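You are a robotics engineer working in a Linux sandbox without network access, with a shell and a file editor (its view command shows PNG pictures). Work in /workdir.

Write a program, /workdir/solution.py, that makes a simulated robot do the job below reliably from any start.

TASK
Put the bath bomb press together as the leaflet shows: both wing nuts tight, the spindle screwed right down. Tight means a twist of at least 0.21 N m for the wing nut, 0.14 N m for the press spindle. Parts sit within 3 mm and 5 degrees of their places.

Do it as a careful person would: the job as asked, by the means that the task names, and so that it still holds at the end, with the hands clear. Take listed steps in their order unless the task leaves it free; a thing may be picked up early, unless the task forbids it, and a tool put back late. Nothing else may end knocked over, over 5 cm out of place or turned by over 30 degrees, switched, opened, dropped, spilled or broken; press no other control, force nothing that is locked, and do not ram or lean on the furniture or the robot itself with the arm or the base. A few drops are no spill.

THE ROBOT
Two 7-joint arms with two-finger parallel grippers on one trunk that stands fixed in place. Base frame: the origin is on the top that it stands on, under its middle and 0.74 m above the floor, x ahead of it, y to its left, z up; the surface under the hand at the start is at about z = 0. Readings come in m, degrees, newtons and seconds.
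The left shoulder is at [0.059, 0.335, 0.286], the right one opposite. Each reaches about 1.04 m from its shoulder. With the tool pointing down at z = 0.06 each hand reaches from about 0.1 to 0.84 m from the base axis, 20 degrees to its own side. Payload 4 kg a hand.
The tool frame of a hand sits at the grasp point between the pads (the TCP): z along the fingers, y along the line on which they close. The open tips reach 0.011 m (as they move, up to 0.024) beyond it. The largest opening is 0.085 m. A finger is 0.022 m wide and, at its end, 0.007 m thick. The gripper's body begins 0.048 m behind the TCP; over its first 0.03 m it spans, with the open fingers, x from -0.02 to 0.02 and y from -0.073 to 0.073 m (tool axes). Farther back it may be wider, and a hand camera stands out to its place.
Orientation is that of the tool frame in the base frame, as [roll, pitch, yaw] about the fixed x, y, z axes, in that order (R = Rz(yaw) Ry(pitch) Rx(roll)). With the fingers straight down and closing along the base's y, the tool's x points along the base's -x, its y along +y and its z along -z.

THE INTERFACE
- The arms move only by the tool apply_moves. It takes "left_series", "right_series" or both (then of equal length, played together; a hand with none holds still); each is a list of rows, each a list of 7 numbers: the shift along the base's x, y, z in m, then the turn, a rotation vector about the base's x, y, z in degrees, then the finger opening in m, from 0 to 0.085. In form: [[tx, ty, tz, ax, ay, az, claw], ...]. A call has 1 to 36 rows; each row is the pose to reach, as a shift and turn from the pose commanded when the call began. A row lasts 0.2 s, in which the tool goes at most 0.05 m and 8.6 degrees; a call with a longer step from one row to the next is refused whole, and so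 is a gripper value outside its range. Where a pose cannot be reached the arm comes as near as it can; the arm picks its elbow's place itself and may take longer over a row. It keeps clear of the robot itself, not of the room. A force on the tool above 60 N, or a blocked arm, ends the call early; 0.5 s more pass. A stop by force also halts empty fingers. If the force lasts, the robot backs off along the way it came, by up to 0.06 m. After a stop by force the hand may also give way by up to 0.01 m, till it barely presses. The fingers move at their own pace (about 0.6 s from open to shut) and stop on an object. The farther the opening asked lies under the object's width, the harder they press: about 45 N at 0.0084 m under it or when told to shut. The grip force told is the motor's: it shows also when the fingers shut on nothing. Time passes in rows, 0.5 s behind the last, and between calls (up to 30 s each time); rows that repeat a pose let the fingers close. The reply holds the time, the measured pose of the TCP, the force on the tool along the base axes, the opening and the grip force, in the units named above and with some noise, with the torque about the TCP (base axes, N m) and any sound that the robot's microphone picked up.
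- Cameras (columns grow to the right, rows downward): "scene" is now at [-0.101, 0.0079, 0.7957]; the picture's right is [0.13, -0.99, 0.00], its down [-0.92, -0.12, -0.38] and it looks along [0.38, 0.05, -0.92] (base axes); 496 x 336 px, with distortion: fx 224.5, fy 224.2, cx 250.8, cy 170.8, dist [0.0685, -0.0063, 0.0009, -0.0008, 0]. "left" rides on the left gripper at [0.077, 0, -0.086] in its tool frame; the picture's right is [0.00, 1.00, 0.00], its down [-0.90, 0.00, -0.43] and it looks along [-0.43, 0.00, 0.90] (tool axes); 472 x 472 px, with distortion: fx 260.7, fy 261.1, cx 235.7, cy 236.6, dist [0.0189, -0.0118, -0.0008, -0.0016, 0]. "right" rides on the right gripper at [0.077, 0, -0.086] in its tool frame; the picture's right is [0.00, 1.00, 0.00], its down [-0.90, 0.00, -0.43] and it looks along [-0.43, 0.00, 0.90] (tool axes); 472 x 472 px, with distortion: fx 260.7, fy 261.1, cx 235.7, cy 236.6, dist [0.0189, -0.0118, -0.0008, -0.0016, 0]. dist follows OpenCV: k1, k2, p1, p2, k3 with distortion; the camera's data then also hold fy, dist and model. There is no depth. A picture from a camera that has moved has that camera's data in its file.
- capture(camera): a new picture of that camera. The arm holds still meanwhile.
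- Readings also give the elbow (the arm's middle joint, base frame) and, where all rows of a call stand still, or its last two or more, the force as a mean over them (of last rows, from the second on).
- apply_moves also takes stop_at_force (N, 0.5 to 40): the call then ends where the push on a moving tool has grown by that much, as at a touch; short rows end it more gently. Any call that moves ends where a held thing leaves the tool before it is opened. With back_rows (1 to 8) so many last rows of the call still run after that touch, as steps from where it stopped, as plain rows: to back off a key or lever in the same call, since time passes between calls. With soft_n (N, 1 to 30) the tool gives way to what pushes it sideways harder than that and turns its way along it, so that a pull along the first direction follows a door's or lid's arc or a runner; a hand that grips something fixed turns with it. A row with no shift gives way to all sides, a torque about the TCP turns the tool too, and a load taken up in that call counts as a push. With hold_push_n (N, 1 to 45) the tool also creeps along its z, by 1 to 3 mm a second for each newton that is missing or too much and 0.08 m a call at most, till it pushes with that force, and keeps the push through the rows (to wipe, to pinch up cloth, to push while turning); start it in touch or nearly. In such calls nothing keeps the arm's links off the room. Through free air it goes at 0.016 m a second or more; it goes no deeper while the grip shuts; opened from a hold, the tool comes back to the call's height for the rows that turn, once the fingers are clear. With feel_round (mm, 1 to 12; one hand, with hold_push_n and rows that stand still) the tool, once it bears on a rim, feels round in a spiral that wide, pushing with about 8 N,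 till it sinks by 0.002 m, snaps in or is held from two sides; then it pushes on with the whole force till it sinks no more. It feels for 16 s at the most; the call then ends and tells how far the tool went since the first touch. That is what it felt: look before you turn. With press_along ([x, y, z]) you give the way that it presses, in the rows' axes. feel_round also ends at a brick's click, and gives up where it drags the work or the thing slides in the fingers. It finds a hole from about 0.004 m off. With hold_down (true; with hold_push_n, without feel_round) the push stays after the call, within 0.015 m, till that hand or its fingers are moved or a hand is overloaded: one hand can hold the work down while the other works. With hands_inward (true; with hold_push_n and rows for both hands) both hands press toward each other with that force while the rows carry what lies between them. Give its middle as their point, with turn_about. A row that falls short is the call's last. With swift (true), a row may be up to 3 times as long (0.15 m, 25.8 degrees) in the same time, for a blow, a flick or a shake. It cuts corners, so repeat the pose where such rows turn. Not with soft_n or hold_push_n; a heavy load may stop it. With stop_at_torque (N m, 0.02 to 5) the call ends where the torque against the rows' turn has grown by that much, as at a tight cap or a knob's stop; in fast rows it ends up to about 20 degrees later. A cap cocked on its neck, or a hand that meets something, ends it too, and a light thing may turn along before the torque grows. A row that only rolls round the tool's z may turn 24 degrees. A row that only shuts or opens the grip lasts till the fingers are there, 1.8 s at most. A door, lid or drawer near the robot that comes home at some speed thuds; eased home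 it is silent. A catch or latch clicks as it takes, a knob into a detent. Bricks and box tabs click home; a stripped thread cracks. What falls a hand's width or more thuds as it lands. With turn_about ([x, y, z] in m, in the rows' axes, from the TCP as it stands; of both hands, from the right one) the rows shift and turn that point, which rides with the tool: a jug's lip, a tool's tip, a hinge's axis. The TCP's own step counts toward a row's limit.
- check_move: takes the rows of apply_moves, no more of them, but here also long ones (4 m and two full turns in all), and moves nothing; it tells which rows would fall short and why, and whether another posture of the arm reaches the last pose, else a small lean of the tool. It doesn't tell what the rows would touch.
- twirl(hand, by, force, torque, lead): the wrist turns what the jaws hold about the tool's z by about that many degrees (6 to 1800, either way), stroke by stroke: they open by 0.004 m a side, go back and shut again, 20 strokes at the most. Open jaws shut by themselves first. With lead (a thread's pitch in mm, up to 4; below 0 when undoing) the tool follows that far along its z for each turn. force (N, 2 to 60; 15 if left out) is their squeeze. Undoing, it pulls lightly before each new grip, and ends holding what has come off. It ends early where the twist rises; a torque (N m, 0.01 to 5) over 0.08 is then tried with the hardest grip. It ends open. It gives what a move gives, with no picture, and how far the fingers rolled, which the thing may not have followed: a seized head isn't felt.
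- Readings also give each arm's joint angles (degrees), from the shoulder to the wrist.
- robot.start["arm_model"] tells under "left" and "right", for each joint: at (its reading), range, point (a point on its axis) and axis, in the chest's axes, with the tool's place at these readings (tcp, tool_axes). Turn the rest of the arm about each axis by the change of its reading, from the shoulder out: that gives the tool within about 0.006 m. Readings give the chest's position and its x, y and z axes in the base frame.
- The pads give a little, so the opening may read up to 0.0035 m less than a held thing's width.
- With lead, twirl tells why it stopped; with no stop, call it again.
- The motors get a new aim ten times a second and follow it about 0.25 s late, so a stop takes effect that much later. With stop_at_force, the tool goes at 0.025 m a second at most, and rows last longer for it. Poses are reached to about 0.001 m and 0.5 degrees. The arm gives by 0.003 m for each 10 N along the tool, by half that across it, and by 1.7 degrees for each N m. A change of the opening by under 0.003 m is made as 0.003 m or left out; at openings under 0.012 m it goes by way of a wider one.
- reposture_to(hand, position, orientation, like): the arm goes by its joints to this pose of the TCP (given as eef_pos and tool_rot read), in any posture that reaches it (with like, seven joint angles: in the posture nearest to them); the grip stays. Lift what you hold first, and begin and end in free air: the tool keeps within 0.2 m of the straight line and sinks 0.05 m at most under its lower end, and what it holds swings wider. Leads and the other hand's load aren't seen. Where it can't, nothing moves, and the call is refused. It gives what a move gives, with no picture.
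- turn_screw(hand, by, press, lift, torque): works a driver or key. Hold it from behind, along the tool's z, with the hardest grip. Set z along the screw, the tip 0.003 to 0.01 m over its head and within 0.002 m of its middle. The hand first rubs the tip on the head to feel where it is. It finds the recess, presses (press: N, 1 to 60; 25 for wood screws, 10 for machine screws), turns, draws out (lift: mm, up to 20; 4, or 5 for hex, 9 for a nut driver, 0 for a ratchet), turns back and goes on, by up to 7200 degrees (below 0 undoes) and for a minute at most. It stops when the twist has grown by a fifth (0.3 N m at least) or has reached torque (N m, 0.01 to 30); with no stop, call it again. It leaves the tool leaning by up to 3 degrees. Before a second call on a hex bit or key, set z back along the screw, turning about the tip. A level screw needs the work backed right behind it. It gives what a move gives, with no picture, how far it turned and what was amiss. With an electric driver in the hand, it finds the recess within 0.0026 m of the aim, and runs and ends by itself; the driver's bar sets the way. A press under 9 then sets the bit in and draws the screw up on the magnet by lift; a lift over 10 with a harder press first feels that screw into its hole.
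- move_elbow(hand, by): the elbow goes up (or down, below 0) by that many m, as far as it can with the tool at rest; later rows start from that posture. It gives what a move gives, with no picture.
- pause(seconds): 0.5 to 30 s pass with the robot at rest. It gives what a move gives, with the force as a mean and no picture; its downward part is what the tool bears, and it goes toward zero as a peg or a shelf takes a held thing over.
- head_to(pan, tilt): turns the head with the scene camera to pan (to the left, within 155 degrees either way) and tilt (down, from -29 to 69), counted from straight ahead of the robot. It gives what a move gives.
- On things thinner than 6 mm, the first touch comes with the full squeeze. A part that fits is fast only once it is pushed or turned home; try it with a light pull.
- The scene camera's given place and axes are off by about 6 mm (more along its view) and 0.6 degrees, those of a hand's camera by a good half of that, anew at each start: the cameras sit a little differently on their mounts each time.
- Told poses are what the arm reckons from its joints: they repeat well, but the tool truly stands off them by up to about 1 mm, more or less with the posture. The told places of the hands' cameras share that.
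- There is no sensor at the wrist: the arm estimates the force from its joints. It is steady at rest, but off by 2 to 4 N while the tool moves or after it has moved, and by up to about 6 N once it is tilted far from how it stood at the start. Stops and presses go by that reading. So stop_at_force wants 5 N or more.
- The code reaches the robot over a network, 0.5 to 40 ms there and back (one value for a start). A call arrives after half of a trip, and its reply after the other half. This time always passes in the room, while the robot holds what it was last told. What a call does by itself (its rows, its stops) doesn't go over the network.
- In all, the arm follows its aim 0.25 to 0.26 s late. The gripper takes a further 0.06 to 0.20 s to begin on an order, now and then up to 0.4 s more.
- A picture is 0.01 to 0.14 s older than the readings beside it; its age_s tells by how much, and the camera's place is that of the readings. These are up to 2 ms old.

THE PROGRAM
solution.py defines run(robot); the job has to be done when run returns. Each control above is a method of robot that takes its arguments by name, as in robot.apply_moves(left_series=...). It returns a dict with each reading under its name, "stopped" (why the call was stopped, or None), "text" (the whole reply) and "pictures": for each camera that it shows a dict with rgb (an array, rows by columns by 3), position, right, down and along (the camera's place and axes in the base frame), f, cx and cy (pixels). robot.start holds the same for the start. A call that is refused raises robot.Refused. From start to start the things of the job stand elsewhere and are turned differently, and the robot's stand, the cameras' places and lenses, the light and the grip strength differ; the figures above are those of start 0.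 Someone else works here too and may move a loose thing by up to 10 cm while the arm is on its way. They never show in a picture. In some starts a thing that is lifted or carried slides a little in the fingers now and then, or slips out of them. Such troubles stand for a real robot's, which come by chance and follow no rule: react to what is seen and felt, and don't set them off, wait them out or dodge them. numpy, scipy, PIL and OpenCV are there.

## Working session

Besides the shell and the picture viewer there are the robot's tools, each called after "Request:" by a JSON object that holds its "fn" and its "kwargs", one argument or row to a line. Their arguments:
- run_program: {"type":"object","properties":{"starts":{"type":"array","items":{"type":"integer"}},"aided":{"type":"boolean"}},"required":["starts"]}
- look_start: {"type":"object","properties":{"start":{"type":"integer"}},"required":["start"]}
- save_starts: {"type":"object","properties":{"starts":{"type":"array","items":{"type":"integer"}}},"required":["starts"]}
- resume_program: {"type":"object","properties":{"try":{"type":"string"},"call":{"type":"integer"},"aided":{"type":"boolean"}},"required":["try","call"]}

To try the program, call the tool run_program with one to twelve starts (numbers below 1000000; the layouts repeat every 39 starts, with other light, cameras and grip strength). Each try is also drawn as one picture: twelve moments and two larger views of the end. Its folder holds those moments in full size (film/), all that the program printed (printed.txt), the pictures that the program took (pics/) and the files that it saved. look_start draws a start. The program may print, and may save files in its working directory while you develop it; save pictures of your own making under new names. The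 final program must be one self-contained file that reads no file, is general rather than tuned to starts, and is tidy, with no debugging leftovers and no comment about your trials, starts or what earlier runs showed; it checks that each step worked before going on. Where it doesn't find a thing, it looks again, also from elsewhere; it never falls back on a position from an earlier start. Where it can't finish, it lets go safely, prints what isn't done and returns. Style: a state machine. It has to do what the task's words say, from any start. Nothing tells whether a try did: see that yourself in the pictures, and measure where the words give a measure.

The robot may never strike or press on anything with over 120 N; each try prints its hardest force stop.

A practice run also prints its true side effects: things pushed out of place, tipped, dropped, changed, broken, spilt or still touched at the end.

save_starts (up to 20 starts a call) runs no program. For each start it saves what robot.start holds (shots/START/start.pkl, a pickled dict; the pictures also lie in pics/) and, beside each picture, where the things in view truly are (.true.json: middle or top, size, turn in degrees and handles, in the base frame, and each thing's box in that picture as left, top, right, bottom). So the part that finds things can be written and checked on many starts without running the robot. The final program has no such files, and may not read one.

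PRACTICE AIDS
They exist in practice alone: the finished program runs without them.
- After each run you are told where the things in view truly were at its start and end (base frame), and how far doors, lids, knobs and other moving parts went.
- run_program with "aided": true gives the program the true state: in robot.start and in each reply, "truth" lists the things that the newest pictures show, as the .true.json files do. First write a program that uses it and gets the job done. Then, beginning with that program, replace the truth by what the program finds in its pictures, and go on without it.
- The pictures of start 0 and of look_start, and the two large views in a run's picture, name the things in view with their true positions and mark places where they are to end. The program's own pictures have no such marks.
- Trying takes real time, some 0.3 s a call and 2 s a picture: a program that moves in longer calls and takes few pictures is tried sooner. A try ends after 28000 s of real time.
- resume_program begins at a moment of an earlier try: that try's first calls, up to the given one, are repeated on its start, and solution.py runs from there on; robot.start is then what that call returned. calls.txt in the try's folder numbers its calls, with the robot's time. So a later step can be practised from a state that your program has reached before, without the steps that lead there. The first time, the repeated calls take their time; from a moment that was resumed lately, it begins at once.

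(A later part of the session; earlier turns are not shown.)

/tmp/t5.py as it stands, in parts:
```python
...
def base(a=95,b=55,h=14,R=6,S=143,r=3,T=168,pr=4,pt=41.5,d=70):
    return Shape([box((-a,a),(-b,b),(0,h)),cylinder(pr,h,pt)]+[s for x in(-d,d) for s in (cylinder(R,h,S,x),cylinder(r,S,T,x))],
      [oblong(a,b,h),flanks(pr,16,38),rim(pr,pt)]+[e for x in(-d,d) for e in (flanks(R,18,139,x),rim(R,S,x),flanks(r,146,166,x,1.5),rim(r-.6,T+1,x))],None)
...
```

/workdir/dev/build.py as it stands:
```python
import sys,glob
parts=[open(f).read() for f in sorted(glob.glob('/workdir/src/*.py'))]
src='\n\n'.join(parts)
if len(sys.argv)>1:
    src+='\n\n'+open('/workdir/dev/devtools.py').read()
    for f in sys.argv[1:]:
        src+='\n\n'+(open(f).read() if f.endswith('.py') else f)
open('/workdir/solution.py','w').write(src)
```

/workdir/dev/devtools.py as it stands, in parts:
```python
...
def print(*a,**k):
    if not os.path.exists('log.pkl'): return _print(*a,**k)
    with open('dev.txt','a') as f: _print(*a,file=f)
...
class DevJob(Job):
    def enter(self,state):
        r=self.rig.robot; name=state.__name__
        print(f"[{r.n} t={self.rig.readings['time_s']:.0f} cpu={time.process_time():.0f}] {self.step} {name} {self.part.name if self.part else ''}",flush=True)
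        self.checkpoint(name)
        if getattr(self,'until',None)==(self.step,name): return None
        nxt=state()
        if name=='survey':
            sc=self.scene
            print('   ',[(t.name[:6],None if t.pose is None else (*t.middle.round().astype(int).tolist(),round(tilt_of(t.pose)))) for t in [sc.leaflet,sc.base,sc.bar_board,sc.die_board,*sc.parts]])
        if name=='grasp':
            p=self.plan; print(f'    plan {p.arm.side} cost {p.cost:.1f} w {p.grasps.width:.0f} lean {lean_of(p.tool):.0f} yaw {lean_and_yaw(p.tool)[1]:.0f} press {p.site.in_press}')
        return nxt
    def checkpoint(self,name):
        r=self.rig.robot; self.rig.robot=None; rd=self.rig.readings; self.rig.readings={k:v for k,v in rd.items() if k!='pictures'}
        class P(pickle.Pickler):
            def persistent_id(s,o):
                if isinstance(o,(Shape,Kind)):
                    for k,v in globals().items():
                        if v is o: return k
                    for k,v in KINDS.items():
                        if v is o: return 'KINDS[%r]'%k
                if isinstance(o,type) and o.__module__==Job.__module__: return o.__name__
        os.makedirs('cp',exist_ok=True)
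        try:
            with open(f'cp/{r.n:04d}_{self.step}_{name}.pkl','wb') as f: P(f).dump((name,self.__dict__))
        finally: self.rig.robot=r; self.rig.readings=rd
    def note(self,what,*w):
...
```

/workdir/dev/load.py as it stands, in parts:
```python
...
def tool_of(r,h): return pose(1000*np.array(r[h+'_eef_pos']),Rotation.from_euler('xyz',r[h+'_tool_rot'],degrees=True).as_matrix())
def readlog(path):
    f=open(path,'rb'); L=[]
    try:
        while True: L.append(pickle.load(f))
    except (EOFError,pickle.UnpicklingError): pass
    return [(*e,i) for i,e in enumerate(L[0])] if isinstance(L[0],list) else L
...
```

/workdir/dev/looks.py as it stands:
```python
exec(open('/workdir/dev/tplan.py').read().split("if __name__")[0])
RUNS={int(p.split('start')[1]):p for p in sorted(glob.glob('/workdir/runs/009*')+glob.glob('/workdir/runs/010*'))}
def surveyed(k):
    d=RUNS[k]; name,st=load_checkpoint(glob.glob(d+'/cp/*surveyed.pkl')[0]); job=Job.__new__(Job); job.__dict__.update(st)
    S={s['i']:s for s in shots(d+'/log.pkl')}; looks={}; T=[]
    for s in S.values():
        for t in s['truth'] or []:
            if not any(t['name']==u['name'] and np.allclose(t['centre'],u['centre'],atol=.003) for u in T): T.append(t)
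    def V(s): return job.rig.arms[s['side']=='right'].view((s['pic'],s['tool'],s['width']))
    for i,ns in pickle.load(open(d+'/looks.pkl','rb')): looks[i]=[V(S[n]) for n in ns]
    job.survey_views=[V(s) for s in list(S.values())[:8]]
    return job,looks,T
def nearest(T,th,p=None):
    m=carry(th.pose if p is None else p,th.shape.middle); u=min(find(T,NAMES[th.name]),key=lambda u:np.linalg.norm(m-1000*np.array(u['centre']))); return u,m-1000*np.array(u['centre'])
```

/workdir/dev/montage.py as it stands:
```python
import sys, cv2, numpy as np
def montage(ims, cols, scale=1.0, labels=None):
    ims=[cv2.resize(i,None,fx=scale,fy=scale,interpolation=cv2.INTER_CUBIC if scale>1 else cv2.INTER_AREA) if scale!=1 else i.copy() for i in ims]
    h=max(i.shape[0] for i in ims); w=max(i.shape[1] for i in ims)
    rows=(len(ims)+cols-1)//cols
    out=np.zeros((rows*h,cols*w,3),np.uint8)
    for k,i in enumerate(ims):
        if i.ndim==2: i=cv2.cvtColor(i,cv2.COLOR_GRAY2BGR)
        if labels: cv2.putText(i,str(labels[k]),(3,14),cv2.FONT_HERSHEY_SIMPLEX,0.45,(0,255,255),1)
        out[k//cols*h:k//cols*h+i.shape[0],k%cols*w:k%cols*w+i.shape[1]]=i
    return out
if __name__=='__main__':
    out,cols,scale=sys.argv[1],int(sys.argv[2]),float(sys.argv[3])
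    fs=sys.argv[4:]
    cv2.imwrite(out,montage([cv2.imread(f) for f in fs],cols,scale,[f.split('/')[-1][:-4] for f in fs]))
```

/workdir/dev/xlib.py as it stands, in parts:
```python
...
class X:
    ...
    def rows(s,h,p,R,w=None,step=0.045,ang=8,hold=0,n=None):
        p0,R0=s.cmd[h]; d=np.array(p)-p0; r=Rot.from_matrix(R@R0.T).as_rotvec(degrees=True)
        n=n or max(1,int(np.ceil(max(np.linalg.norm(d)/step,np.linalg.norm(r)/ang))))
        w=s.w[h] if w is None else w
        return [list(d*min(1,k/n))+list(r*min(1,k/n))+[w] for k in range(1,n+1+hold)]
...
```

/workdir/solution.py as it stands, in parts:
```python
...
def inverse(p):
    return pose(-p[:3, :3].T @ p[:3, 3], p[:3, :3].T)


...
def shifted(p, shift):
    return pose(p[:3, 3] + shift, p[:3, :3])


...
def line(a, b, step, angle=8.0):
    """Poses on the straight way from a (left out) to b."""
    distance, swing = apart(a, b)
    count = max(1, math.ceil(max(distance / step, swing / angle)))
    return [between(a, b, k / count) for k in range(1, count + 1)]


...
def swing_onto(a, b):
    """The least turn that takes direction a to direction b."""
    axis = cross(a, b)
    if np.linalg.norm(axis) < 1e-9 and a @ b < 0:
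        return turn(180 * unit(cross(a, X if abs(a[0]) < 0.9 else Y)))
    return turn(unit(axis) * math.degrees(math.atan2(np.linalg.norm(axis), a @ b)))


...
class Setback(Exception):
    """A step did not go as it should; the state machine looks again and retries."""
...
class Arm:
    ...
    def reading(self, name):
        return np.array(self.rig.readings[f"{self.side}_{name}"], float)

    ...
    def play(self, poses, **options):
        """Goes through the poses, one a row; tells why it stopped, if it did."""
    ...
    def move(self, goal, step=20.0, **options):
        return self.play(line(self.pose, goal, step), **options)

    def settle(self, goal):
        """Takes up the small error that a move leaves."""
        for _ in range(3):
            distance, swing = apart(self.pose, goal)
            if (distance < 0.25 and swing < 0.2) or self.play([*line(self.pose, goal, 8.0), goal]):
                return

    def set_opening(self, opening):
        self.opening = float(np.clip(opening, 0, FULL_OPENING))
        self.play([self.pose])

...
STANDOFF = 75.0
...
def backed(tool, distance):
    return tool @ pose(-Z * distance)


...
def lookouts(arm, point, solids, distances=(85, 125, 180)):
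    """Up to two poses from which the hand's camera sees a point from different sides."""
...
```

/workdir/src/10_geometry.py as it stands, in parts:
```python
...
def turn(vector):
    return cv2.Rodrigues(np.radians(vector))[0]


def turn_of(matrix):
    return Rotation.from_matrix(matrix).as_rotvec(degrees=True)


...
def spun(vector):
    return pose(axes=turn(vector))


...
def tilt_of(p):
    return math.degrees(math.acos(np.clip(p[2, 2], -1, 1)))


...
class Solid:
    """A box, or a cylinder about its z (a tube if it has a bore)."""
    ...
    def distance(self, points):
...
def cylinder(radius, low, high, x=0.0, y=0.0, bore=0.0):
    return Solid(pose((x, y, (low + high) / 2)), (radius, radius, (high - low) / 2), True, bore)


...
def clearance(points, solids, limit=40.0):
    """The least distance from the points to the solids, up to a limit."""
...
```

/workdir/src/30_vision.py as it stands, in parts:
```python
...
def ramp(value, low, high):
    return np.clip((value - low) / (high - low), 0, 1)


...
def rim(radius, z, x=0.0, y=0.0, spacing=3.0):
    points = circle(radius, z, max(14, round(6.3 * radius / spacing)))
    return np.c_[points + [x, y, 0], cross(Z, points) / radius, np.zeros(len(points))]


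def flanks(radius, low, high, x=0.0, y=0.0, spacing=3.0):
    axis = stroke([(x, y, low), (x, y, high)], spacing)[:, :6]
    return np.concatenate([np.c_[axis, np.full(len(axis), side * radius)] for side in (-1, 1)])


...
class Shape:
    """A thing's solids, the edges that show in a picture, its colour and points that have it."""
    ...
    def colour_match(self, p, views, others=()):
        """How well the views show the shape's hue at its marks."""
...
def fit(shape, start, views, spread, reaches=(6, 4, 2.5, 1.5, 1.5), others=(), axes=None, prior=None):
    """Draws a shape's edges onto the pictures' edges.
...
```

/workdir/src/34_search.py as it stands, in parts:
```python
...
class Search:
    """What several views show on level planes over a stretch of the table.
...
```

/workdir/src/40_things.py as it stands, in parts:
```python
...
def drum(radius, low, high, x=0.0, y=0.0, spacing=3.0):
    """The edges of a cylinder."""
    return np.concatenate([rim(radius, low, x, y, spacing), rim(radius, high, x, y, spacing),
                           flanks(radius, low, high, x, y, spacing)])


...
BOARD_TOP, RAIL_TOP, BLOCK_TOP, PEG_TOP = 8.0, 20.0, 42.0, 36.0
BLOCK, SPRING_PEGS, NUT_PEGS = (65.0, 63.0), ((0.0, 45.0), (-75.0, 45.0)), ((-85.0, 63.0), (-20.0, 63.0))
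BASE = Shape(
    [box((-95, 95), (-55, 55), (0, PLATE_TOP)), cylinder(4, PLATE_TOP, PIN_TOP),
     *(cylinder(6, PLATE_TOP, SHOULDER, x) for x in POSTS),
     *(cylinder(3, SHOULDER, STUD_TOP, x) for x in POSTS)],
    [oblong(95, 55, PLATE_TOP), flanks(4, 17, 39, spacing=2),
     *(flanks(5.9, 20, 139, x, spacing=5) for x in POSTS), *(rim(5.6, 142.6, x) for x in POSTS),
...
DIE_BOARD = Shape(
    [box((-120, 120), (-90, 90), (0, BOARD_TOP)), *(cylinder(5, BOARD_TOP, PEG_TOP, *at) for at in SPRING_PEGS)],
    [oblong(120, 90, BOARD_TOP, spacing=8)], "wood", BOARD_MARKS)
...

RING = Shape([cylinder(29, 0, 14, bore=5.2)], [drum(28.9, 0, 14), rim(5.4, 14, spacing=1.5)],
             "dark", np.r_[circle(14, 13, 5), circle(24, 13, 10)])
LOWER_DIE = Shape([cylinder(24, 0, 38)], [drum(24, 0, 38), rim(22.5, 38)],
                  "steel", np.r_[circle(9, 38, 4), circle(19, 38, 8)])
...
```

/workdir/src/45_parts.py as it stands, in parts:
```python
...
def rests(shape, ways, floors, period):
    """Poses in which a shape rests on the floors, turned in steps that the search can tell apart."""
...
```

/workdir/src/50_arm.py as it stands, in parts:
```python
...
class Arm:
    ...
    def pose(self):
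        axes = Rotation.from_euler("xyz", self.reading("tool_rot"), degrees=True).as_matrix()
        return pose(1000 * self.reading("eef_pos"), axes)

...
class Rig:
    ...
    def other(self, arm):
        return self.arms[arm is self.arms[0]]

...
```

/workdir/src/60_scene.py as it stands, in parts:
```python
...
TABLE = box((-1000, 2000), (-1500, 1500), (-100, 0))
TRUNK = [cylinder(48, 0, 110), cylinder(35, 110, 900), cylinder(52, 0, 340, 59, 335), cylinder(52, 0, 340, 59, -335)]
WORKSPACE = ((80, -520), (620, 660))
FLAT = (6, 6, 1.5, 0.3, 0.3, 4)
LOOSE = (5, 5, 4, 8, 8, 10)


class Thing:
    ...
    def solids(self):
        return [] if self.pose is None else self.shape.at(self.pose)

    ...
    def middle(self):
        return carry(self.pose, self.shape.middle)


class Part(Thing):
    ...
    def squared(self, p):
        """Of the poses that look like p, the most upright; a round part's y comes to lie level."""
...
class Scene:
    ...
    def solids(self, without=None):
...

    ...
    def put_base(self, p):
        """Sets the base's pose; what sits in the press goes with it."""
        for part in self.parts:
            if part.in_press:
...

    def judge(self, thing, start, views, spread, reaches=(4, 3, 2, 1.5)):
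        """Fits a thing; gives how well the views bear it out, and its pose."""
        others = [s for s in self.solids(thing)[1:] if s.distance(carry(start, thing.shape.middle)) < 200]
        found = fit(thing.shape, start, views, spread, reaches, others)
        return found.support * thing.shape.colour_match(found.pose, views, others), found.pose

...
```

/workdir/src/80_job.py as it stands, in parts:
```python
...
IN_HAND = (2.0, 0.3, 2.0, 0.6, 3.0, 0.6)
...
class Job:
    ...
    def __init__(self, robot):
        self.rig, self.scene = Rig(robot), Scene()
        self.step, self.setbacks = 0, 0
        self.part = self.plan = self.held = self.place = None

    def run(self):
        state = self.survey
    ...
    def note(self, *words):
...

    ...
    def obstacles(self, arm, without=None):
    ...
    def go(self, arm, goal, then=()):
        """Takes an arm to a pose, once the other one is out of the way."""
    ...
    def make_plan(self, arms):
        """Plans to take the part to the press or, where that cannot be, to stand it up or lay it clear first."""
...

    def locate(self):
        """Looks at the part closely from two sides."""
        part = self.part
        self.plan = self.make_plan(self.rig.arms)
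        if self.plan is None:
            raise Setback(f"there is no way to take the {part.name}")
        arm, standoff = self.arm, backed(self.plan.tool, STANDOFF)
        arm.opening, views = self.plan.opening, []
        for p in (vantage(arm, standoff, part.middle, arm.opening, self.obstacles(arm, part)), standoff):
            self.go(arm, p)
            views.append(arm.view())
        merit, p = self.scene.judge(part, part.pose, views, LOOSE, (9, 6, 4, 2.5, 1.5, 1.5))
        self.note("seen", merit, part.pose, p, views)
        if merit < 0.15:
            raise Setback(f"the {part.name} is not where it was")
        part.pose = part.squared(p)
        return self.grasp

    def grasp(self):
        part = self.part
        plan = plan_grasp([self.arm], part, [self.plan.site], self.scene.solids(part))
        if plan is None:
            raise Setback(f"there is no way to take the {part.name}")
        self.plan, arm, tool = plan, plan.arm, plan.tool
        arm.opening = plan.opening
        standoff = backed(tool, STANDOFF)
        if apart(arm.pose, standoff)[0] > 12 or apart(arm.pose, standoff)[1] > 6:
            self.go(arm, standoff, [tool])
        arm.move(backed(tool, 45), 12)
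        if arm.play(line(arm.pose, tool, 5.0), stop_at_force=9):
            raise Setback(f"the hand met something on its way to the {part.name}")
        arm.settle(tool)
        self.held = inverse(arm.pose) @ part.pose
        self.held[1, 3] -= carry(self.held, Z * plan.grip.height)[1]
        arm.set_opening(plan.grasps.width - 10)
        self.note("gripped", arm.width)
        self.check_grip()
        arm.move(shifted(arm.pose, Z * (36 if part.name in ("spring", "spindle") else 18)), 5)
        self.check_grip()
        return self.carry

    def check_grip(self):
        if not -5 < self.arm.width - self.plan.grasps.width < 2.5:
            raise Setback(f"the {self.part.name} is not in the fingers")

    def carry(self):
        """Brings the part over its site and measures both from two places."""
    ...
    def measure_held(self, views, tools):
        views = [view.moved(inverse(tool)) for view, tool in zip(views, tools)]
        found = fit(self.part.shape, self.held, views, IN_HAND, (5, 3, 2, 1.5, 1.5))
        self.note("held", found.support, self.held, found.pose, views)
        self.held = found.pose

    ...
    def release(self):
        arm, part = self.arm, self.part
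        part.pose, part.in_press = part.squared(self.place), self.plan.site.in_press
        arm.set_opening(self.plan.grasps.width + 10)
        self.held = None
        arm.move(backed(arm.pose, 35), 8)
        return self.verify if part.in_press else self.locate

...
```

```bash
cd /workdir; python3 - <<'E'
import re
p='src/40_things.py'; s=open(p).read()
s=s.replace("[drum(28.9, 0, 14), rim(5.4, 14, spacing=1.5)]","[drum(28.6, 0, 14), rim(5.4, 14, spacing=1.5)]")
s=s.replace("""LOWER_DIE = Shape([cylinder(24, 0, 38)], [drum(24, 0, 38), rim(22.5, 38)],""",
"""LOWER_DIE = Shape([cylinder(24, 0, 38)], [rim(23.8, 0), flanks(23.9, 0, 37), rim(22, 38, spacing=1.5), rim(24, 37.3)],""")
open(p,'w').write(s)
p='src/60_scene.py'; s=open(p).read()
a=s.index("    def judge("); 
s=s[:a]+'''    def taken(self, part):
        """The room that the other parts fill."""
        return [Solid(s.frame, s.half, s.is_round) for other in self.parts if other is not part for s in other.solids]

    def plausible(self, part, p):
        """From 1 down to 0 for a loose part at a pose where it would stand in something else."""
        grounds = [TABLE, *(s for thing in (self.base, self.bar_board, self.die_board) for s in thing.solids[:1])]
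        room = clearance(carry(p, part.shape.middle)[None], self.taken(part))
        return ramp(clearance(carry(p, part.shape.skin), grounds), -6, -2.5) * (room > 2)

    def judge(self, thing, start, views, spread, reaches=(4, 3, 2, 1.5)):
        """Fits a thing; gives how well the views bear it out, and its pose."""
        others = [s for s in self.solids(thing)[1:] if s.distance(carry(start, thing.shape.middle)) < 200]
        found = fit(thing.shape, start, views, spread, reaches, others)
        merit = found.support * thing.shape.colour_match(found.pose, views, others)
        if isinstance(thing, Part) and not thing.in_press:
            merit *= self.plausible(thing, found.pose)
        return merit, found.pose

    def best(self, thing, guesses, views, spread, reaches=(4, 3, 2, 1.5)):
        judged = [self.judge(thing, guess, views, spread, reaches) for guess in guesses]
        return max(judged, key=lambda j: j[0], default=(0.0, None))

    def find_fixture(self, thing, search, poses, taken, least):
        merit, p = self.best(thing, search.guesses(thing.shape, poses, 4, taken), search.views, FLAT)
        return p if merit > least else None

    def find_base(self, search):
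        p = self.find_fixture(self.base, search, rests(BASE, [(0, 0)], [0], 180), self.leaflet.solids, 0.2)
        if p is not None:
            turned = self.base.pose is not None and p[:3, 0] @ self.base.pose[:3, 0] < 0
            self.put_base(p @ spun(Z * 180 * turned))
        return p is not None

    def find_part(self, part, search, hunches=(), reaches=(4, 3, 2, 1.5)):
        """The merit and pose of the best match for a part, tried in its usual ways of lying first."""
        kind, taken = part.kind, [*TRUNK, *self.leaflet.solids, *self.taken(part)]
        best = self.best(part, hunches, search.views, LOOSE, reaches)
        for ways in (kind.usual, kind.fallen):
            guesses = [guess for way in ways for guess in search.guesses(
                kind.shape, rests(kind.shape, [way], kind.floors, kind.period), 3, taken)]
            best = max(best, self.best(part, guesses, search.views, LOOSE, reaches), key=lambda j: j[0])
            if best[0] > 0.22:
                break
        return best

    def find_near(self, part, views):
        """Finds a part in close views, at or round its last place; gives the merit."""
        at, screens = part.middle[:2], [*TRUNK, *self.base.solids, *self.leaflet.solids]
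        best = self.judge(part, part.pose, views, LOOSE, CLOSE)
        for reach, enough in ((12, 0.5), (130, 0.22)):
            if best[0] < enough:
                found = self.find_part(part, Search(views, at - reach, at + reach, screens), reaches=CLOSE)
                best = max(best, found, key=lambda j: j[0])
        if best[0] > 0.2:
            part.pose = part.squared(best[1])
        return best[0]

    def find_springs(self, search):
        """Looks on the pegs first, which also tells which way round their board lies."""
        springs = [part for part in self.parts if part.name == "spring" and not part.in_press]
        boards = [] if self.die_board.pose is None else [self.die_board.pose @ spun(Z * yaw) for yaw in (0, 180)]
        pegs = [board @ pose((*at, BOARD_TOP)) for board in boards for at in SPRING_PEGS]
        for spring in springs:
            self.adopt(spring, *self.find_part(spring, search, pegs))
        feet = [spring.pose[:3, 3] for spring in springs if spring.pose is not None]
        self.die_board.pose = min(boards, default=None, key=lambda p: sum(
            clearance(foot[None], DIE_BOARD.at(p)[1:]) for foot in feet) - p[0, 1])

    @staticmethod
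    def adopt(part, merit, p):
        part.pose = part.squared(p) if merit > 0.13 else None

    def read(self, views):
        """Finds everything that is not in the press yet, the surest things first."""
        if self.leaflet.pose is None:
            facing = [spun(Z * yaw) for yaw in range(-120, -59, 2)]
            self.leaflet.pose = self.find_fixture(
                self.leaflet, Search(views, (380, -300), (680, 420), TRUNK), facing, [], 0.1)
        search = Search(views, *WORKSPACE, TRUNK + self.leaflet.solids)
        self.find_base(search)
        loose = [part for part in self.parts if not part.in_press]
        for thing in (*loose, self.bar_board, self.die_board):
            thing.pose = None
        for name in ("cross bar", "platen", "sleeve", "spindle", "riser ring", "upper die", "lower die", "wing nut"):
            for part in loose:
                if part.name == name:
                    self.adopt(part, *self.find_part(part, search))
        for board, period in ((self.bar_board, 360), (self.die_board, 180)):
            board.pose = self.find_fixture(
                board, search, rests(board.shape, [(0, 0)], [0], period), self.bar_board.solids, 0.15)
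        self.find_springs(search)
'''
s=s.replace("LOOSE = (5, 5, 4, 8, 8, 10)\n","LOOSE = (5, 5, 4, 8, 8, 10)\nCLOSE = (8, 5, 3.5, 2.5, 1.5, 1.5)\n")
open(p,'w').write(s)
E
cat > /tmp/t2.py <<'E'
exec(open('/workdir/dev/looks.py').read())
for k in list(RUNS)[int(sys.argv[1])::2]:
    job,looks,T=surveyed(k); sc=job.scene=Scene(); t0=time.process_time(); sc.read(job.survey_views); o=f'{k}: {time.process_time()-t0:.0f}s'
    for th in [sc.leaflet,sc.base,sc.bar_board,sc.die_board,*sc.parts]:
        if th.pose is None: o+=f' {th.name}:NONE'; continue
        u,e=nearest(T,th)
        if np.linalg.norm(e[:2])>4 or abs(e[2])>9: o+=f' {th.name}:{e.round()}'
    old=surveyed(k)[0].scene; t0=time.process_time()
    for i,V in sorted(looks.items()):
        if not V: o+=f' noviews'; continue
        c=[p for p in sc.parts if p.name==old.parts[i].name and p.pose is not None]
        if not c: continue
        th=min(c,key=lambda p:np.linalg.norm(p.middle-old.parts[i].middle))
        m=sc.find_near(th,V); p=th.pose; u,e=nearest(T,th,p)
        o+=f' {th.name[:2]}{m:.2f}'+(f'({e.round(1)},t{tilt_of(p):.0f}/{u["tilt"]})' if np.abs(e).max()>1.6 or abs(tilt_of(p)-u['tilt'])>3 else '')
    print(o,f'{time.process_time()-t0:.0f}s',flush=True)
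E
(OMP_NUM_THREADS=1 python3 /tmp/t2.py 0 > /tmp/o0 2>&1 &  OMP_NUM_THREADS=1 python3 /tmp/t2.py 1 > /tmp/o1 2>&1; wait); cat /tmp/o0 /tmp/o1
```

```text
0: 14s ri0.62 lo0.62 sl0.69 up0.59 wi0.51 wi0.45 sp0.46 1s
2: 13s spring:[  1.  -1. -10.] ri0.66 lo0.43 sl0.52 up0.42 wi0.54([ 0.2 -0.9 -0.4],t94/90) wi0.53 sp0.43 1s
5: 12s ri0.75 lo0.51 sl0.54 up0.46 wi0.50([-0.6 -0.5  0. ],t85/90) wi0.46([0.4 0.8 0.7],t6/0) sp0.39 2s
12: 14s die board:[ 6. -1. -2.] ri0.75 lo0.56([ 0.   0.7 -2.1],t2/0) sl0.63 up0.40 wi0.59 wi0.54 sp0.42 1s
14: 15s ri0.52 lo0.53 sl0.70 up0.59 wi0.43 wi0.53 sp0.33 2s
18: 16s ri0.71 lo0.60 sl0.56 up0.62 wi0.44([-0.3  0.8 -1. ],t79/73) wi0.43([ 0.5 -0.5 -0.7],t94/90) sp0.46 2s
21: 21s ri0.65 lo0.49 sl0.57 up0.42 wi0.37 wi0.52 sp0.48([-0.6 -1.1 -2.4],t90/90) 2s
26: 17s ri0.71 lo0.56 sl0.65 up0.44 wi0.51([-0.6  1.2 -0. ],t86/90) wi0.54([0.4 1.3 0.2],t91/87) sp0.44([ 0.5  1.8 -0.5],t74/75) 2s
33: 17s spring:[ 3. -3. -2.] spindle:[ 6. -3.  5.] ri0.75 lo0.52 sl0.46 up0.46 wi0.62 wi0.57 sp0.34([ 4.5 -1.4  4.5],t82/75) 1s
1: 14s ri0.74 lo0.48([ 0.5  0.2 -1.9],t1/0) sl0.55 up0.50 wi0.45([ 0.4 -0.3 -2.3],t92/90) wi0.51([ 0.   0.  -0.2],t97/90) sp0.43 1s
3: 13s spring:[  1.   2. -10.] ri0.57([ 0.3  0.4 -1.9],t0/0) lo0.52([ 0.5  0.5 -1.8],t2/0) sl0.41 up0.34 wi0.52 wi0.38([ 0.5  1.8 -0.2],t77/90) sp0.39 2s
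6: 13s ri0.80 lo0.57 sl0.50 up0.49 wi0.53 wi0.51 sp0.46 1s
13: 13s ri0.77 lo0.48 sl0.61 up0.58 wi0.47 wi0.45 sp0.42 2s
17: 14s die board:[ 5.  1. -3.] ri0.75 lo0.61 sl0.56 up0.45 wi0.60 wi0.53 sp0.43 2s
19: 16s ri0.68 lo0.51 sl0.53 up0.39 wi0.59 wi0.53 sp0.48 1s
22: 21s ri0.36 lo0.52 sl0.48 up0.40 wi0.58 wi0.48([-0.9  0.1  0.2],t93/90) sp0.39 3s
32: 16s ri0.65 lo0.62 sl0.45 up0.53 wi0.45 wi0.41 sp0.43 2s
7: 17s spindle:[-0.  4. -1.] ri0.48([ 0.2 -0.6 -1.7],t0/0) lo0.56 sl0.39 up0.50 wi0.62 wi0.49 sp0.49 2s
```

```bash
cd /workdir; python3 - <<'E'
p='src/80_job.py'; s=open(p).read()
a=s.index("    def locate(self):"); b=s.index("    def check_grip(self):")
s=s[:a]+'''    def locate(self):
        """Looks at the part closely from two sides and plans how to take it."""
        part = self.part
        plan = self.make_plan(self.rig.arms)
        arm = plan.arm if plan else min(self.rig.arms, key=lambda arm: abs(arm.home[1, 3] - part.middle[1]))
        self.views = []
        for p in lookouts(arm, part.middle, self.obstacles(arm, part)):
            self.go(arm, p)
            self.views.append(arm.view())
        before = part.pose
        merit = self.scene.find_near(part, self.views)
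        self.note("seen", merit, before, part.pose, self.views)
        if merit < 0.2:
            raise Setback(f"the {part.name} is not where it was")
        if np.linalg.norm(part.middle - carry(before, part.shape.middle)) > 25:
            return self.locate
        self.plan = self.make_plan(self.rig.arms)
        if self.plan is None:
            raise Setback(f"there is no way to take the {part.name}")
        return self.approach

    def approach(self):
        """Stands off the part with open fingers and takes a last look at it."""
        part, plan, arm = self.part, self.plan, self.arm
        arm.opening = plan.opening
        self.go(arm, backed(plan.tool, STANDOFF), [plan.tool])
        view = arm.view()
        merit, p = self.scene.judge(part, plan.grasps.pose, [view], (2, 2, 0.5, 0.3, 0.3, 0.3), (3, 2, 1.5))
        self.note("seen", merit, plan.grasps.pose, p, [view])
        if merit < 0.12:
            return self.locate
        shift = (p - plan.grasps.pose)[:3, 3] * [1, 1, 0]
        part.pose = shifted(plan.grasps.pose, shift)
        self.plan = plan._replace(tool=shifted(plan.tool, shift))
        return self.grasp

    def grasp(self):
        part, plan, arm = self.part, self.plan, self.arm
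        arm.move(backed(plan.tool, 45), 12)
        arm.settle(backed(plan.tool, 45))
        if arm.play(line(arm.pose, plan.tool, 5.0), stop_at_force=9):
            raise Setback(f"the hand met something on its way to the {part.name}")
        arm.settle(plan.tool)
        self.held = inverse(arm.pose) @ part.pose
        self.held[1, 3] = (inverse(plan.tool) @ part.pose)[1, 3]
        arm.set_opening(plan.grasps.width - 10)
        self.note("gripped", arm.width, arm.reading("grasp_force"), arm.reading("force"))
        self.check_grip()
        arm.move(shifted(arm.pose, Z * (36 if part.name in ("spring", "spindle") else 18)), 5)
        self.check_grip()
        return self.carry

'''+s[b:]
s=s.replace("""        self.part = self.plan = self.held = self.place = None
""","""        self.part = self.plan = self.held = self.place = None
        self.views = []
""")
s=s.replace("""        part.pose, part.in_press = part.squared(self.place), self.plan.site.in_press
""","""        site = self.plan.site
        part.pose, part.in_press = part.squared(self.place), site.in_press
        if site.tilt < 45:
            part.pose[:3, :3] = swing_onto(part.pose[:3, 2], Z) @ part.pose[:3, :3]
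""")
s=s.replace("found = fit(self.part.shape, self.held, views, IN_HAND","found = fit(self.part.shape, self.held, views[-1:], IN_HAND")
open(p,'w').write(s)
p='dev/devtools.py'; s=open(p).read()
s=s.replace("if name=='grasp':\n            p=self.plan;","if name=='locate' and self.plan:\n            p=self.plan;")
s=s.replace("""        os.makedirs('cp',exist_ok=True)
        try:""","""        os.makedirs('cp',exist_ok=True); vs=getattr(self,'views',[]); self.views=[]
        try:""").replace("finally: self.rig.robot=r; self.rig.readings=rd","finally: self.rig.robot=r; self.rig.readings=rd; self.views=vs")
open(p,'w').write(s)
E
python3 dev/build.py pass; python3 -c "exec(open('solution.py').read())"
```

```text
(no output)
```

Request:
{"fn": "run_program", "kwargs": {
  "starts": [16,0,1],
  "aided": true
}}

```text
start 16: the program ran to its end; ended at 107 s after 77 calls; force stops 0; side effects: none; picture: runs/011_start16/film.png
truly, at the start (base frame, m): press base middle [0.271, -0.017, 0.085], turned -39.0 degrees; riser ring middle [0.209, 0.16, 0.015], turned -88.0 degrees; lower die middle [0.207, 0.35, 0.027], turned 173.0 degrees; mould sleeve middle [0.341, 0.174, 0.039], turned 40.0 degrees; upper die middle [0.206, 0.24, 0.032], turned -88.0 degrees; press platen middle [0.192, -0.313, 0.024], turned -87.0 degrees; cross bar middle [0.257, -0.31, 0.029], turned -87.0 degrees; return spring middle [0.299, 0.243, 0.059], turned -88.0 degrees; return spring middle [0.296, 0.318, 0.059], turned -88.0 degrees; press spindle middle [0.345, -0.35, 0.021], turned 69.0 degrees; wing nut middle [0.31, -0.221, 0.017], turned -87.0 degrees; wing nut middle [0.314, -0.286, 0.017], turned -87.0 degrees; leaflet middle [0.532, -0.063,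 0.133], turned -91.0 degrees; bar and nut board middle [0.252, -0.31, 0.021], turned -87.0 degrees
truly, at the end (base frame, m): press base middle [0.271, -0.017, 0.085], turned -39.0 degrees; riser ring middle [0.271, -0.017, 0.023], turned -115.0 degrees; lower die middle [0.207, 0.35, 0.027], turned 173.0 degrees; mould sleeve middle [0.341, 0.174, 0.039], turned 40.0 degrees; upper die middle [0.206, 0.24, 0.032], turned -88.0 degrees; press platen middle [0.192, -0.313, 0.024], turned -87.0 degrees; return spring middle [0.299, 0.243, 0.059], turned -88.0 degrees; return spring middle [0.296, 0.318, 0.059], turned -88.0 degrees; press spindle middle [0.345, -0.35, 0.021], turned 69.0 degrees; wing nut middle [0.31, -0.221, 0.017], turned -87.0 degrees; die and spring board middle [0.254, 0.241, 0.018], turned -88.0 degrees

start 0: the program ran to its end; ended at 191 s after 148 calls; force stops 0; side effects: press sleeve is still touched; picture: runs/011_start0/film.png
truly, at the start (base frame, m): press base middle [0.265, 0.102, 0.085], turned 19.0 degrees; riser ring middle [0.291, 0.339, 0.015], turned 59.0 degrees; lower die middle [0.25, 0.457, 0.027], turned 96.0 degrees; mould sleeve middle [0.372, 0.287, 0.039], turned -89.0 degrees; upper die middle [0.432, 0.435, 0.028], turned 100.0 degrees; press platen middle [0.266, -0.181, 0.024], turned -97.0 degrees; cross bar middle [0.33, -0.188, 0.029], turned -97.0 degrees; return spring middle [0.37, 0.367, 0.059], turned -89.0 degrees; return spring middle [0.368, 0.442, 0.059], turned -89.0 degrees; press spindle middle [0.436, -0.291, 0.021], turned 153.0 degrees; wing nut middle [0.412, -0.035, 0.007], turned -96.0 degrees; wing nut middle [0.408, -0.109, 0.015], turned -112.0 degrees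; leaflet middle [0.588, 0.098, 0.133], turned -99.0 degrees; bar and nut board middle [0.325, -0.188, 0.021], turned -97.0 degrees; die and spring board middle [0.325, 0.366, 0.018], turned -89.0 degrees
truly, at the end (base frame, m): press base middle [0.265, 0.102, 0.085], turned 19.0 degrees; riser ring middle [0.265, 0.102, 0.023], turned 45.0 degrees; lower die middle [0.265, 0.102, 0.049], turned 62.0 degrees; mould sleeve middle [0.265, 0.102, 0.096], turned 114.0 degrees; upper die middle [0.432, 0.435, 0.028], turned 100.0 degrees; press platen middle [0.266, -0.181, 0.024], turned -97.0 degrees; cross bar middle [0.33, -0.188, 0.029], turned -97.0 degrees; return spring middle [0.37, 0.367, 0.059], turned -89.0 degrees; return spring middle [0.368, 0.442, 0.059], turned -89.0 degrees; press spindle middle [0.436, -0.291, 0.021], turned 153.0 degrees; wing nut middle [0.412, -0.035, 0.007], turned -96.0 degrees; wing nut middle [0.408, -0.109, 0.015], turned -112.0 degrees; die and spring board middle [0.325, 0.366, 0.018], turned -89.0 degrees; leaflet middle [0.588, 0.098, 0.133], turned -99.0 degrees; bar and nut board middle [0.325, -0.188, 0.021], turned -97.0 degrees

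start 1: the program ran to its end; ended at 195 s after 146 calls; force stops 0; side effects: press sleeve is still touched; picture: runs/011_start1/film.png
truly, at the start (base frame, m): press base middle [0.186, 0.032, 0.085], turned 11.0 degrees; riser ring middle [0.169, 0.203, 0.015], turned -92.0 degrees; lower die middle [0.175, 0.363, 0.027], turned -92.0 degrees; mould sleeve middle [0.305, 0.214, 0.039], turned -38.0 degrees; upper die middle [0.186, 0.292, 0.032], turned 142.0 degrees; press platen middle [0.208, -0.275, 0.024], turned -65.0 degrees; cross bar middle [0.266, -0.247, 0.029], turned -65.0 degrees; return spring middle [0.265, 0.279, 0.059], turned -92.0 degrees; return spring middle [0.268, 0.354, 0.059], turned -92.0 degrees; press spindle middle [0.34, -0.257, 0.046], turned -146.0 degrees; wing nut middle [0.335, -0.084, 0.007], turned -164.0 degrees; wing nut middle [0.34, -0.174, 0.007], turned 153.0 degrees; leaflet middle [0.519, 0.018, 0.133], turned -87.0 degrees; bar and nut board middle [0.262, -0.249, 0.021], turned -65.0 degrees; die and spring board middle [0.22, 0.281, 0.018], turned -92.0 degrees
truly, at the end (base frame, m): press base middle [0.186, 0.032, 0.085], turned 11.0 degrees; riser ring middle [0.187, 0.032, 0.023], turned -93.0 degrees; lower die middle [0.187, 0.032, 0.049], turned -57.0 degrees; mould sleeve middle [0.187, 0.032, 0.097], turned -129.0 degrees; upper die middle [0.186, 0.292, 0.032], turned 142.0 degrees; press platen middle [0.208, -0.275, 0.024], turned -65.0 degrees; cross bar middle [0.266, -0.247, 0.029], turned -65.0 degrees; return spring middle [0.265, 0.279, 0.059], turned -92.0 degrees; return spring middle [0.268, 0.354, 0.059], turned -92.0 degrees; press spindle middle [0.34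, -0.257, 0.046], turned -146.0 degrees; wing nut middle [0.335, -0.084, 0.007], turned -164.0 degrees; wing nut middle [0.34, -0.174, 0.007], turned 153.0 degrees; die and spring board middle [0.22, 0.281, 0.018], turned -92.0 degrees; bar and nut board middle [0.262, -0.249, 0.021], turned -65.0 degrees; leaflet middle [0.519, 0.018, 0.133], turned -87.0 degrees
```

```bash
cd /workdir; cat runs/011_start16/dev.txt | cut -c1-220; tail -32 runs/011_start0/dev.txt | cut -c1-220; tail -12 runs/011_start1/dev.txt | cut -c1-220
```

```text
[0 t=0 cpu=0] 0 survey 
    [('leafle', (531, -63, 130, 0)), ('base', (271, -17, 85, 0)), ('bar bo', (252, -310, 19, 0)), ('die bo', (260, 242, 16, 0)), ('riser ', (209, 160, 13, 1)), ('lower ', (207, 350, 24, 0)), ('sleeve', (341, 174, 37, 1))
[34 t=41 cpu=18] 0 choose 
[34 t=41 cpu=18] 0 locate riser ring
    seen 0.60 moved [-0.08 -0.36  1.03] turned [-0.37 -0.55 81.66] | vs truth [ 0.06 -0.35 -0.85] tilt 0.3/0
    plan right cost 4.3 w 58 lean 0 yaw 47 press True
[41 t=67 cpu=19] 0 approach riser ring
    seen 0.59 moved [0.09 0.39 0.41] turned [ 0.01 -0.   -0.  ] | vs truth [ 0.15  0.04 -0.44] tilt 0.2/0
[44 t=68 cpu=19] 0 grasp riser ring
    gripped 56.0 20.4 [0.9 0.  0.8]
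[54 t=80 cpu=19] 0 carry riser ring
    held 0.78 moved [ 0.17 -0.07 -0.9 ] turned [-0.22  1.05  0.  ]
    base 0.59 moved [-0.46  0.55  0.13] turned [-0.17  0.03  0.01]
[60 t=90 cpu=19] 0 insert riser ring
    stop 65 stopped in row 14 (right hand): the force on the tool changed by as much as was asked; the commanded pose now lies on the row's line, as far
    inserted stopped in row 14 (right hand): the force on the tool changed by as much as was asked; the commanded pose now lies on the row's line, as far along as the tool got 1.71 [0.55 0.08] [0.2 1.7 1. ]
[65 t=97 cpu=19] 0 release riser ring
[67 t=100 cpu=19] 0 verify riser ring
    base 0.72 moved [ 0.14  0.16 -0.2 ] turned [ 0.03 -0.12  0.04]
    seen 0.59 moved [ 0.61 -0.16  1.87] turned [0.09 0.23 0.  ] | vs truth [0.65 0.48 0.62] tilt 0.2/0
[73 t=102 cpu=19] 1 choose riser ring
[73 t=102 cpu=19] 1 locate lower die
    CHECK 77 (row 13: joint 7 at its end ; short by 0.0 m and 3.0 degrees; another posture of the arm reaches the last po
    SETBACK the right arm did not arrive
Not done: the right arm did not arrive
    plan left cost 10.0 w 48 lean 8 yaw 33 press True
[85 t=125 cpu=20] 1 approach lower die
    seen 0.55 moved [0.11 0.26 0.44] turned [ 0.05 -0.02  0.  ] | vs truth [-0.13 -0.12 -0.7 ] tilt 0.2/0
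[88 t=127 cpu=20] 1 grasp lower die
    gripped 48.1 40.2 [-0.6 -0.1 -0.4]
[98 t=139 cpu=20] 1 carry lower die
    held 0.68 moved [ 0.71 -0.05 -1.97] turned [ 0.12  0.04 -0.02]
    base 0.61 moved [-0.46  0.55  0.68] turned [ 0.07 -0.01 -0.06]
[105 t=148 cpu=20] 1 insert lower die
    stop 110 stopped in row 10 (left hand): the force on the tool changed by as much as was asked; the commanded pose now lies on the row's line, as far 
    inserted stopped in row 10 (left hand): the force on the tool changed by as much as was asked; the commanded pose now lies on the row's line, as far along as the tool got 2.11 [0.07 0.07] [-1.5 -2.   2.2]
[110 t=154 cpu=20] 1 release lower die
[112 t=157 cpu=20] 1 verify lower die
    base 0.70 moved [-0.04 -0.21 -0.84] turned [0.12 0.09 0.11]
    seen 0.79 moved [-1.04  0.21  0.78] turned [-0.04  0.32  0.  ] | vs truth [-0.03  0.28 -0.85] tilt 0.4/0
[118 t=160 cpu=20] 2 choose lower die
[118 t=160 cpu=20] 2 locate sleeve
    seen 0.70 moved [-0.78  0.26  1.6 ] turned [  0.02  -0.02 136.37] | vs truth [-0.48 -0.25 -0.26] tilt 0.2/0
    plan left cost 3.4 w 56 lean 0 yaw 136 press True
[124 t=166 cpu=21] 2 approach sleeve
    seen 0.74 moved [-0.36  0.14  0.38] turned [-0.    0.17  0.  ] | vs truth [-0.84 -0.11  0.12] tilt 0.3/0
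[127 t=167 cpu=21] 2 grasp sleeve
    gripped 54.3 36.0 [ 0.4 -1.1  1. ]
[137 t=179 cpu=21] 2 carry sleeve
    held 0.79 moved [0.48 0.03 2.31] turned [ 0.18 -0.13 -0.  ]
    base 0.64 moved [ 0.1   0.37 -0.03] turned [-0.15 -0.16 -0.09]
    guide 0.68 moved [ 0.53  0.35 -0.05] turned [-0.04 -0.01  0.  ]
[143 t=186 cpu=22] 2 insert sleeve
    stop 148 stopped in row 6 (left hand): the force on the tool changed by as much as was asked; the commanded pose now lies on the row's line, as far a
    inserted stopped in row 6 (left hand): the force on the tool changed by as much as was asked; the commanded pose now lies on the row's line, as far along as the tool got 38.2 [ 0.07 -1.03] [ 1.6 -1.4  0. ]
    SETBACK the sleeve did not go home
Not done: the sleeve did not go home
    seen 0.50 moved [ 0.29 -0.39  0.42] turned [-0.13  0.02 -0.  ] | vs truth [ 0.35 -0.74  0.  ] tilt 0.7/0
[125 t=169 cpu=22] 2 grasp sleeve
    gripped 56.0 23.6 [2.1 0.7 0.6]
[134 t=180 cpu=22] 2 carry sleeve
    held 0.71 moved [ 0.08 -0.03 -1.15] turned [-0.24 -0.39 -0.  ]
    base 0.66 moved [-0.89 -0.84 -0.29] turned [-0.05  0.24  0.21]
    guide 0.74 moved [0.4  0.6  0.04] turned [-0.05  0.05 -0.  ]
[141 t=190 cpu=22] 2 insert sleeve
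    stop 146 stopped in row 5 (left hand): the force on the tool changed by as much as was asked; the commanded pose now lies on the row's line, as far a
    inserted stopped in row 5 (left hand): the force on the tool changed by as much as was asked; the commanded pose now lies on the row's line, as far along as the tool got 39.05 [0.54 0.24] [0.2 0.5 0. ]
    SETBACK the sleeve did not go home
Not done: the sleeve did not go home
```

```bash
cd /workdir; ls runs/011_start0 runs/011_start0/film runs/011_start0/fits; tail -5 runs/011_start0/calls.txt | cut -c1-300; python3 - <<'E'
exec(open('/workdir/dev/load.py').read())
for st in (0,1):
  L=readlog(f'/workdir/runs/011_start{st}/log.pkl')
  print(L[-1][2]['text'][:1500] if st==0 else '')
  for n,k,r,i in L[-5:]: print(i,n,r.get('left_eef_pos'),r.get('left_force'),r.get('left_ft_torque'))
E
```

```text
runs/011_start0:
calls.txt
cp
dev.txt
film
film.png
fits
log.pkl
pics
printed.txt
solution.py

runs/011_start0/film:
00_0s.png
01_15s.png
02_34s.png
03_60s.png
04_78s.png
05_89s.png
06_105s.png
07_117s.png
08_134s.png
09_151s.png
10_179s.png
11_191s.png

runs/011_start0/fits:
0044_seen.jpg
0047_seen.jpg
0064_base.jpg
0064_held.jpg
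0077_base.jpg
0077_seen.jpg
0085_seen.jpg
0088_seen.jpg
0105_base.jpg
0105_held.jpg
0118_base.jpg
0118_seen.jpg
0124_seen.jpg
0127_seen.jpg
0143_base.jpg
0143_guide.jpg
0143_held.jpg
144 186.9 s apply_moves
145 187.8 s apply_moves
146 188.7 s apply_moves
147 189.6 s apply_moves
148 191.2 s apply_moves
time_s: 191.2
left_eef_pos: [0.2644, 0.102, 0.1174]
left_tool_rot: [179.9, -0.3, -20.7]
left_force: [1.6, -1.4, 0.0]
left_ft_torque: [0.05, 0.3, 0.09]
left_gripper_width: 0.054
left_grasp_force: 35.4
left_joint angles: [38.6, 18.3, -11.4, 127.8, 6.4, 34.2, -34.0]
left_elbow: [0.1659, 0.253, 0.6862]
right_eef_pos: [0.3003, -0.5403, 0.33]
right_tool_rot: [180.0, -0.1, -49.6]
right_force: [-0.2, 1.0, 0.4]
right_ft_torque: [-0.33, 0.11, 0.02]
right_gripper_width: 0.0689
right_grasp_force: 0.2
right_joint angles: [31.0, 0.0, 73.9, 102.3, 0.0, 77.5, -6.7]
right_elbow: [0.07, -0.3348, 0.7069]
left joints allow a turn about the tool's z of: [290.0, -240.0]
chest position: [0.0002, 0.0, 0.2858]
chest axes: [[1.0, 0.0, 0.0], [0.0, 1.0, 0.0], [0.0, 0.0, 1.0]]
head pan, tilt: [7.7, 67.6]
stopped in row 6 (left hand): the force on the tool changed by as much as was asked; the commanded pose now lies on the row's line, as far along as the tool got
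144 apply_moves [0.264, 0.1032, 0.12] [-0.4, -1.5, -0.6] [0.18, -0.29, 0.15]
145 apply_moves [0.2646, 0.1033, 0.12] [-0.1, -1.9, -0.2] [0.34, -0.05, 0.24]
146 apply_moves [0.2647, 0.1031, 0.1198] [-0.2, -1.6, -0.3] [0.28, -0.07, 0.13]
147 apply_moves [0.2641, 0.1029, 0.1206] [1.8, -1.2, 0.1] [0.11, 0.12, 0.0]
148 apply_moves [0.2644, 0.102, 0.1174] [1.6, -1.4, 0.0] [0.05, 0.3, 0.09]

142 apply_moves [0.1855, 0.0319, 0.1172] [-0.2, 0.3, -0.8] [-0.01, -0.08, -0.01]
143 apply_moves [0.1858, 0.0304, 0.1171] [-0.7, 0.6, -0.9] [-0.09, -0.11, -0.07]
144 apply_moves [0.1856, 0.0317, 0.1171] [-0.4, 0.1, -0.9] [-0.05, -0.12, -0.05]
145 apply_moves [0.1846, 0.0311, 0.1167] [0.1, 0.7, -0.4] [-0.16, 0.04, -0.02]
146 apply_moves [0.1859, 0.0314, 0.115] [0.2, 0.5, 0.0] [-0.08, 0.07, 0.05]
```

```bash
cd /workdir; cat > /tmp/cmd.py <<'E'
exec(open('/workdir/dev/load.py').read())
run,side,a,b=sys.argv[1],sys.argv[2],int(sys.argv[3]),int(sys.argv[4])
L=readlog(f'/workdir/runs/{run}/log.pkl'); C=tool_of(L[0][2],side)
for n,k,r,i in L[1:]:
    if not isinstance(r,dict) or side+'_eef_pos' not in r or n=='check_move': continue
    M=tool_of(r,side); rows=k.get(side+'_series')
    if rows:
        w=rows[-1]; C=pose(C[:3,3]+1000*np.array(w[:3]),turn(np.array(w[3:6]))@C[:3,:3])
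    if r['stopped'] or n=='reposture_to': C=M
    if a<=i<=b and rows: print(i,len(rows),'step',1000*np.array(w[:3]),np.array(w[3:6]),'meas-cmd',(M-C)[:3,3],turn_of(M[:3,:3]@C[:3,:3].T),'F',r[side+'_force'],'STOP' if r['stopped'] else '')
E
python3 /tmp/cmd.py 011_start1 left 1 146 | cut -c1-170 | tail -62
```

```text
4 1 step [ 0.   0.  36.4] [0. 0. 0.] meas-cmd [ 0.2 -0.4  0.2] [ 0.  -0.1  0. ] F [0.5, 0.3, 0.0] 
6 30 step [-150.   447.    -0.2] [ -0.29   0.11 229.8 ] meas-cmd [ 0.1  0.5 -0. ] [-0.08  0.06  0.2 ] F [0.7, 0.5, -1.2] 
8 3 step [  30.1 -110.9    0.2] [ 0.   0.  -0.2] meas-cmd [-0.6 -1.  -0.1] [0.06 0.08 0.2 ] F [0.3, 1.5, 0.1] 
11 7 step [  30.7 -158.5    0.1] [ -0.14   0.05 -50.  ] meas-cmd [ 0.1 -1.1 -0.6] [0.1 0.2 0.1] F [-0.2, 2.7, -1.7] 
14 7 step [ -30.7 -159.9    0.5] [ -0.09  -0.19 -49.9 ] meas-cmd [ 0.1 -0.6 -0.2] [ 0.36  0.04 -0.3 ] F [1.5, 1.1, 0.7] 
17 12 step [-30.  -40.5  -0.4] [ -0.1    0.12 -89.6 ] meas-cmd [ 0.2 -0.2  0.2] [ 0.13 -0.15 -0.  ] F [1.1, 1.8, -1.1] 
20 25 step [ -0.1 469.6  -0.4] [  0.35  -0.12 189.7 ] meas-cmd [-0.4  0.2 -0.3] [-0.14 -0.01 -0.  ] F [0.3, -0.4, -0.7] 
118 11 step [   6.53 -327.02 -208.99] [-0.11  0.2  10.2 ] meas-cmd [-0.63 -0.28 -0.11] [0.14 0.04 0.  ] F [0.2, -0.3, 0.1] 
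121 13 step [0.63 0.28 0.11] [ -0.14   0.08 -90.  ] meas-cmd [ 0.75 -0.45 -0.12] [ 0.19  0.12 -0.3 ] F [1.1, 1.1, -0.9] 
124 1 step [-3.13  1.25 10.76] [-0.32 -0.87 -6.73] meas-cmd [0.18 0.4  0.12] [ 0.19  0.11 -0.16] F [1.3, 1.5, -1.4] 
126 3 step [  1.17  -1.41 -30.24] [ 0.01 -0.01 -0.14] meas-cmd [-0.2  -0.09 -0.35] [ 0.08  0.32 -0.03] F [0.2, 1.2, -0.6] 
127 2 step [0.37 0.49 0.46] [ 0.11 -0.21 -0.13] meas-cmd [ 0.53 -0.39  0.29] [ 0.04 -0.02  0.11] F [0.1, 1.1, -1.4] 
128 2 step [-0.73  0.29 -0.64] [ 0.03  0.35 -0.14] meas-cmd [ 0.45 -0.18  0.33] [ 0.03 -0.01 -0.06] F [0.7, 1.9, -1.8] 
129 10 step [  0.55  -0.36 -45.03] [ 0.01 -0.01  0.16] meas-cmd [-0.4  -0.02 -0.24] [-0.07  0.06 -0.22] F [2.0, 0.9, 1.0] 
130 2 step [ 0.85 -0.16  0.57] [ 0.09 -0.07  0.17] meas-cmd [-0.06  0.34  0.49] [-0.08  0.08  0.11] F [1.3, 0.5, 0.2] 
131 2 step [-0.35 -0.36 -0.73] [ 0.01 -0.01 -0.34] meas-cmd [0.29 0.2  0.33] [-0.09  0.09 -0.05] F [2.0, 0.6, 0.3] 
132 2 step [-0.35  0.14  0.17] [ 0.01 -0.01  0.16] meas-cmd [0.73 0.05 0.16] [-0.11  0.1  -0.22] F [2.1, 0.7, 0.2] 
133 1 step [0. 0. 0.] [0. 0. 0.] meas-cmd [0.73 0.05 0.26] [-0.17  0.02 -0.22] F [2.1, 0.7, 0.6] 
134 4 step [ 0.  0. 18.] [0. 0. 0.] meas-cmd [-0.07  0.45  0.56] [-0.11  0.1  -0.22] F [1.1, 0.8, -2.4] 
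136 27 step [-118.45 -180.88   74.79] [   0.79   -0.23 -156.4 ] meas-cmd [0.19 0.14 0.57] [-0.13  0.1  -0.02] F [-0.1, -0.6, -0.1] 
140 9 step [ -0.1    0.35 -21.81] [ 0.19  0.08 64.7 ] meas-cmd [ 0.28 -0.01 -0.22] [ 0.22  0.03 -0.02] F [-0.7, 0.3, -0.8] 
142 2 step [-1.13 -1.24 -9.85] [-0.72  0.21  0.31] meas-cmd [0.31 0.62 0.03] [ 0.1  -0.27  0.07] F [-0.2, 0.3, -0.8] 
143 2 step [-0.03 -0.64 -0.25] [ 0.12  0.3  -0.09] meas-cmd [ 0.65 -0.24  0.19] [-0.01 -0.07  0.15] F [-0.7, 0.6, -0.9] 
144 2 step [-0.33  0.86 -0.15] [ 0.11 -0.2  -0.09] meas-cmd [0.78 0.2  0.34] [-0.18  0.04  0.24] F [-0.4, 0.1, -0.9] 
145 2 step [-0.13 -0.44 -0.15] [ 0.17 -0.12 -0.09] meas-cmd [-0.09  0.04  0.09] [ 0.14  0.29 -0.18] F [0.1, 0.7, -0.4] 
146 16 step [  0.76   0.06 -41.75] [-0.32 -0.25  0.42] meas-cmd [0. 0. 0.] [0. 0. 0.] F [0.2, 0.5, 0.0] STOP
```

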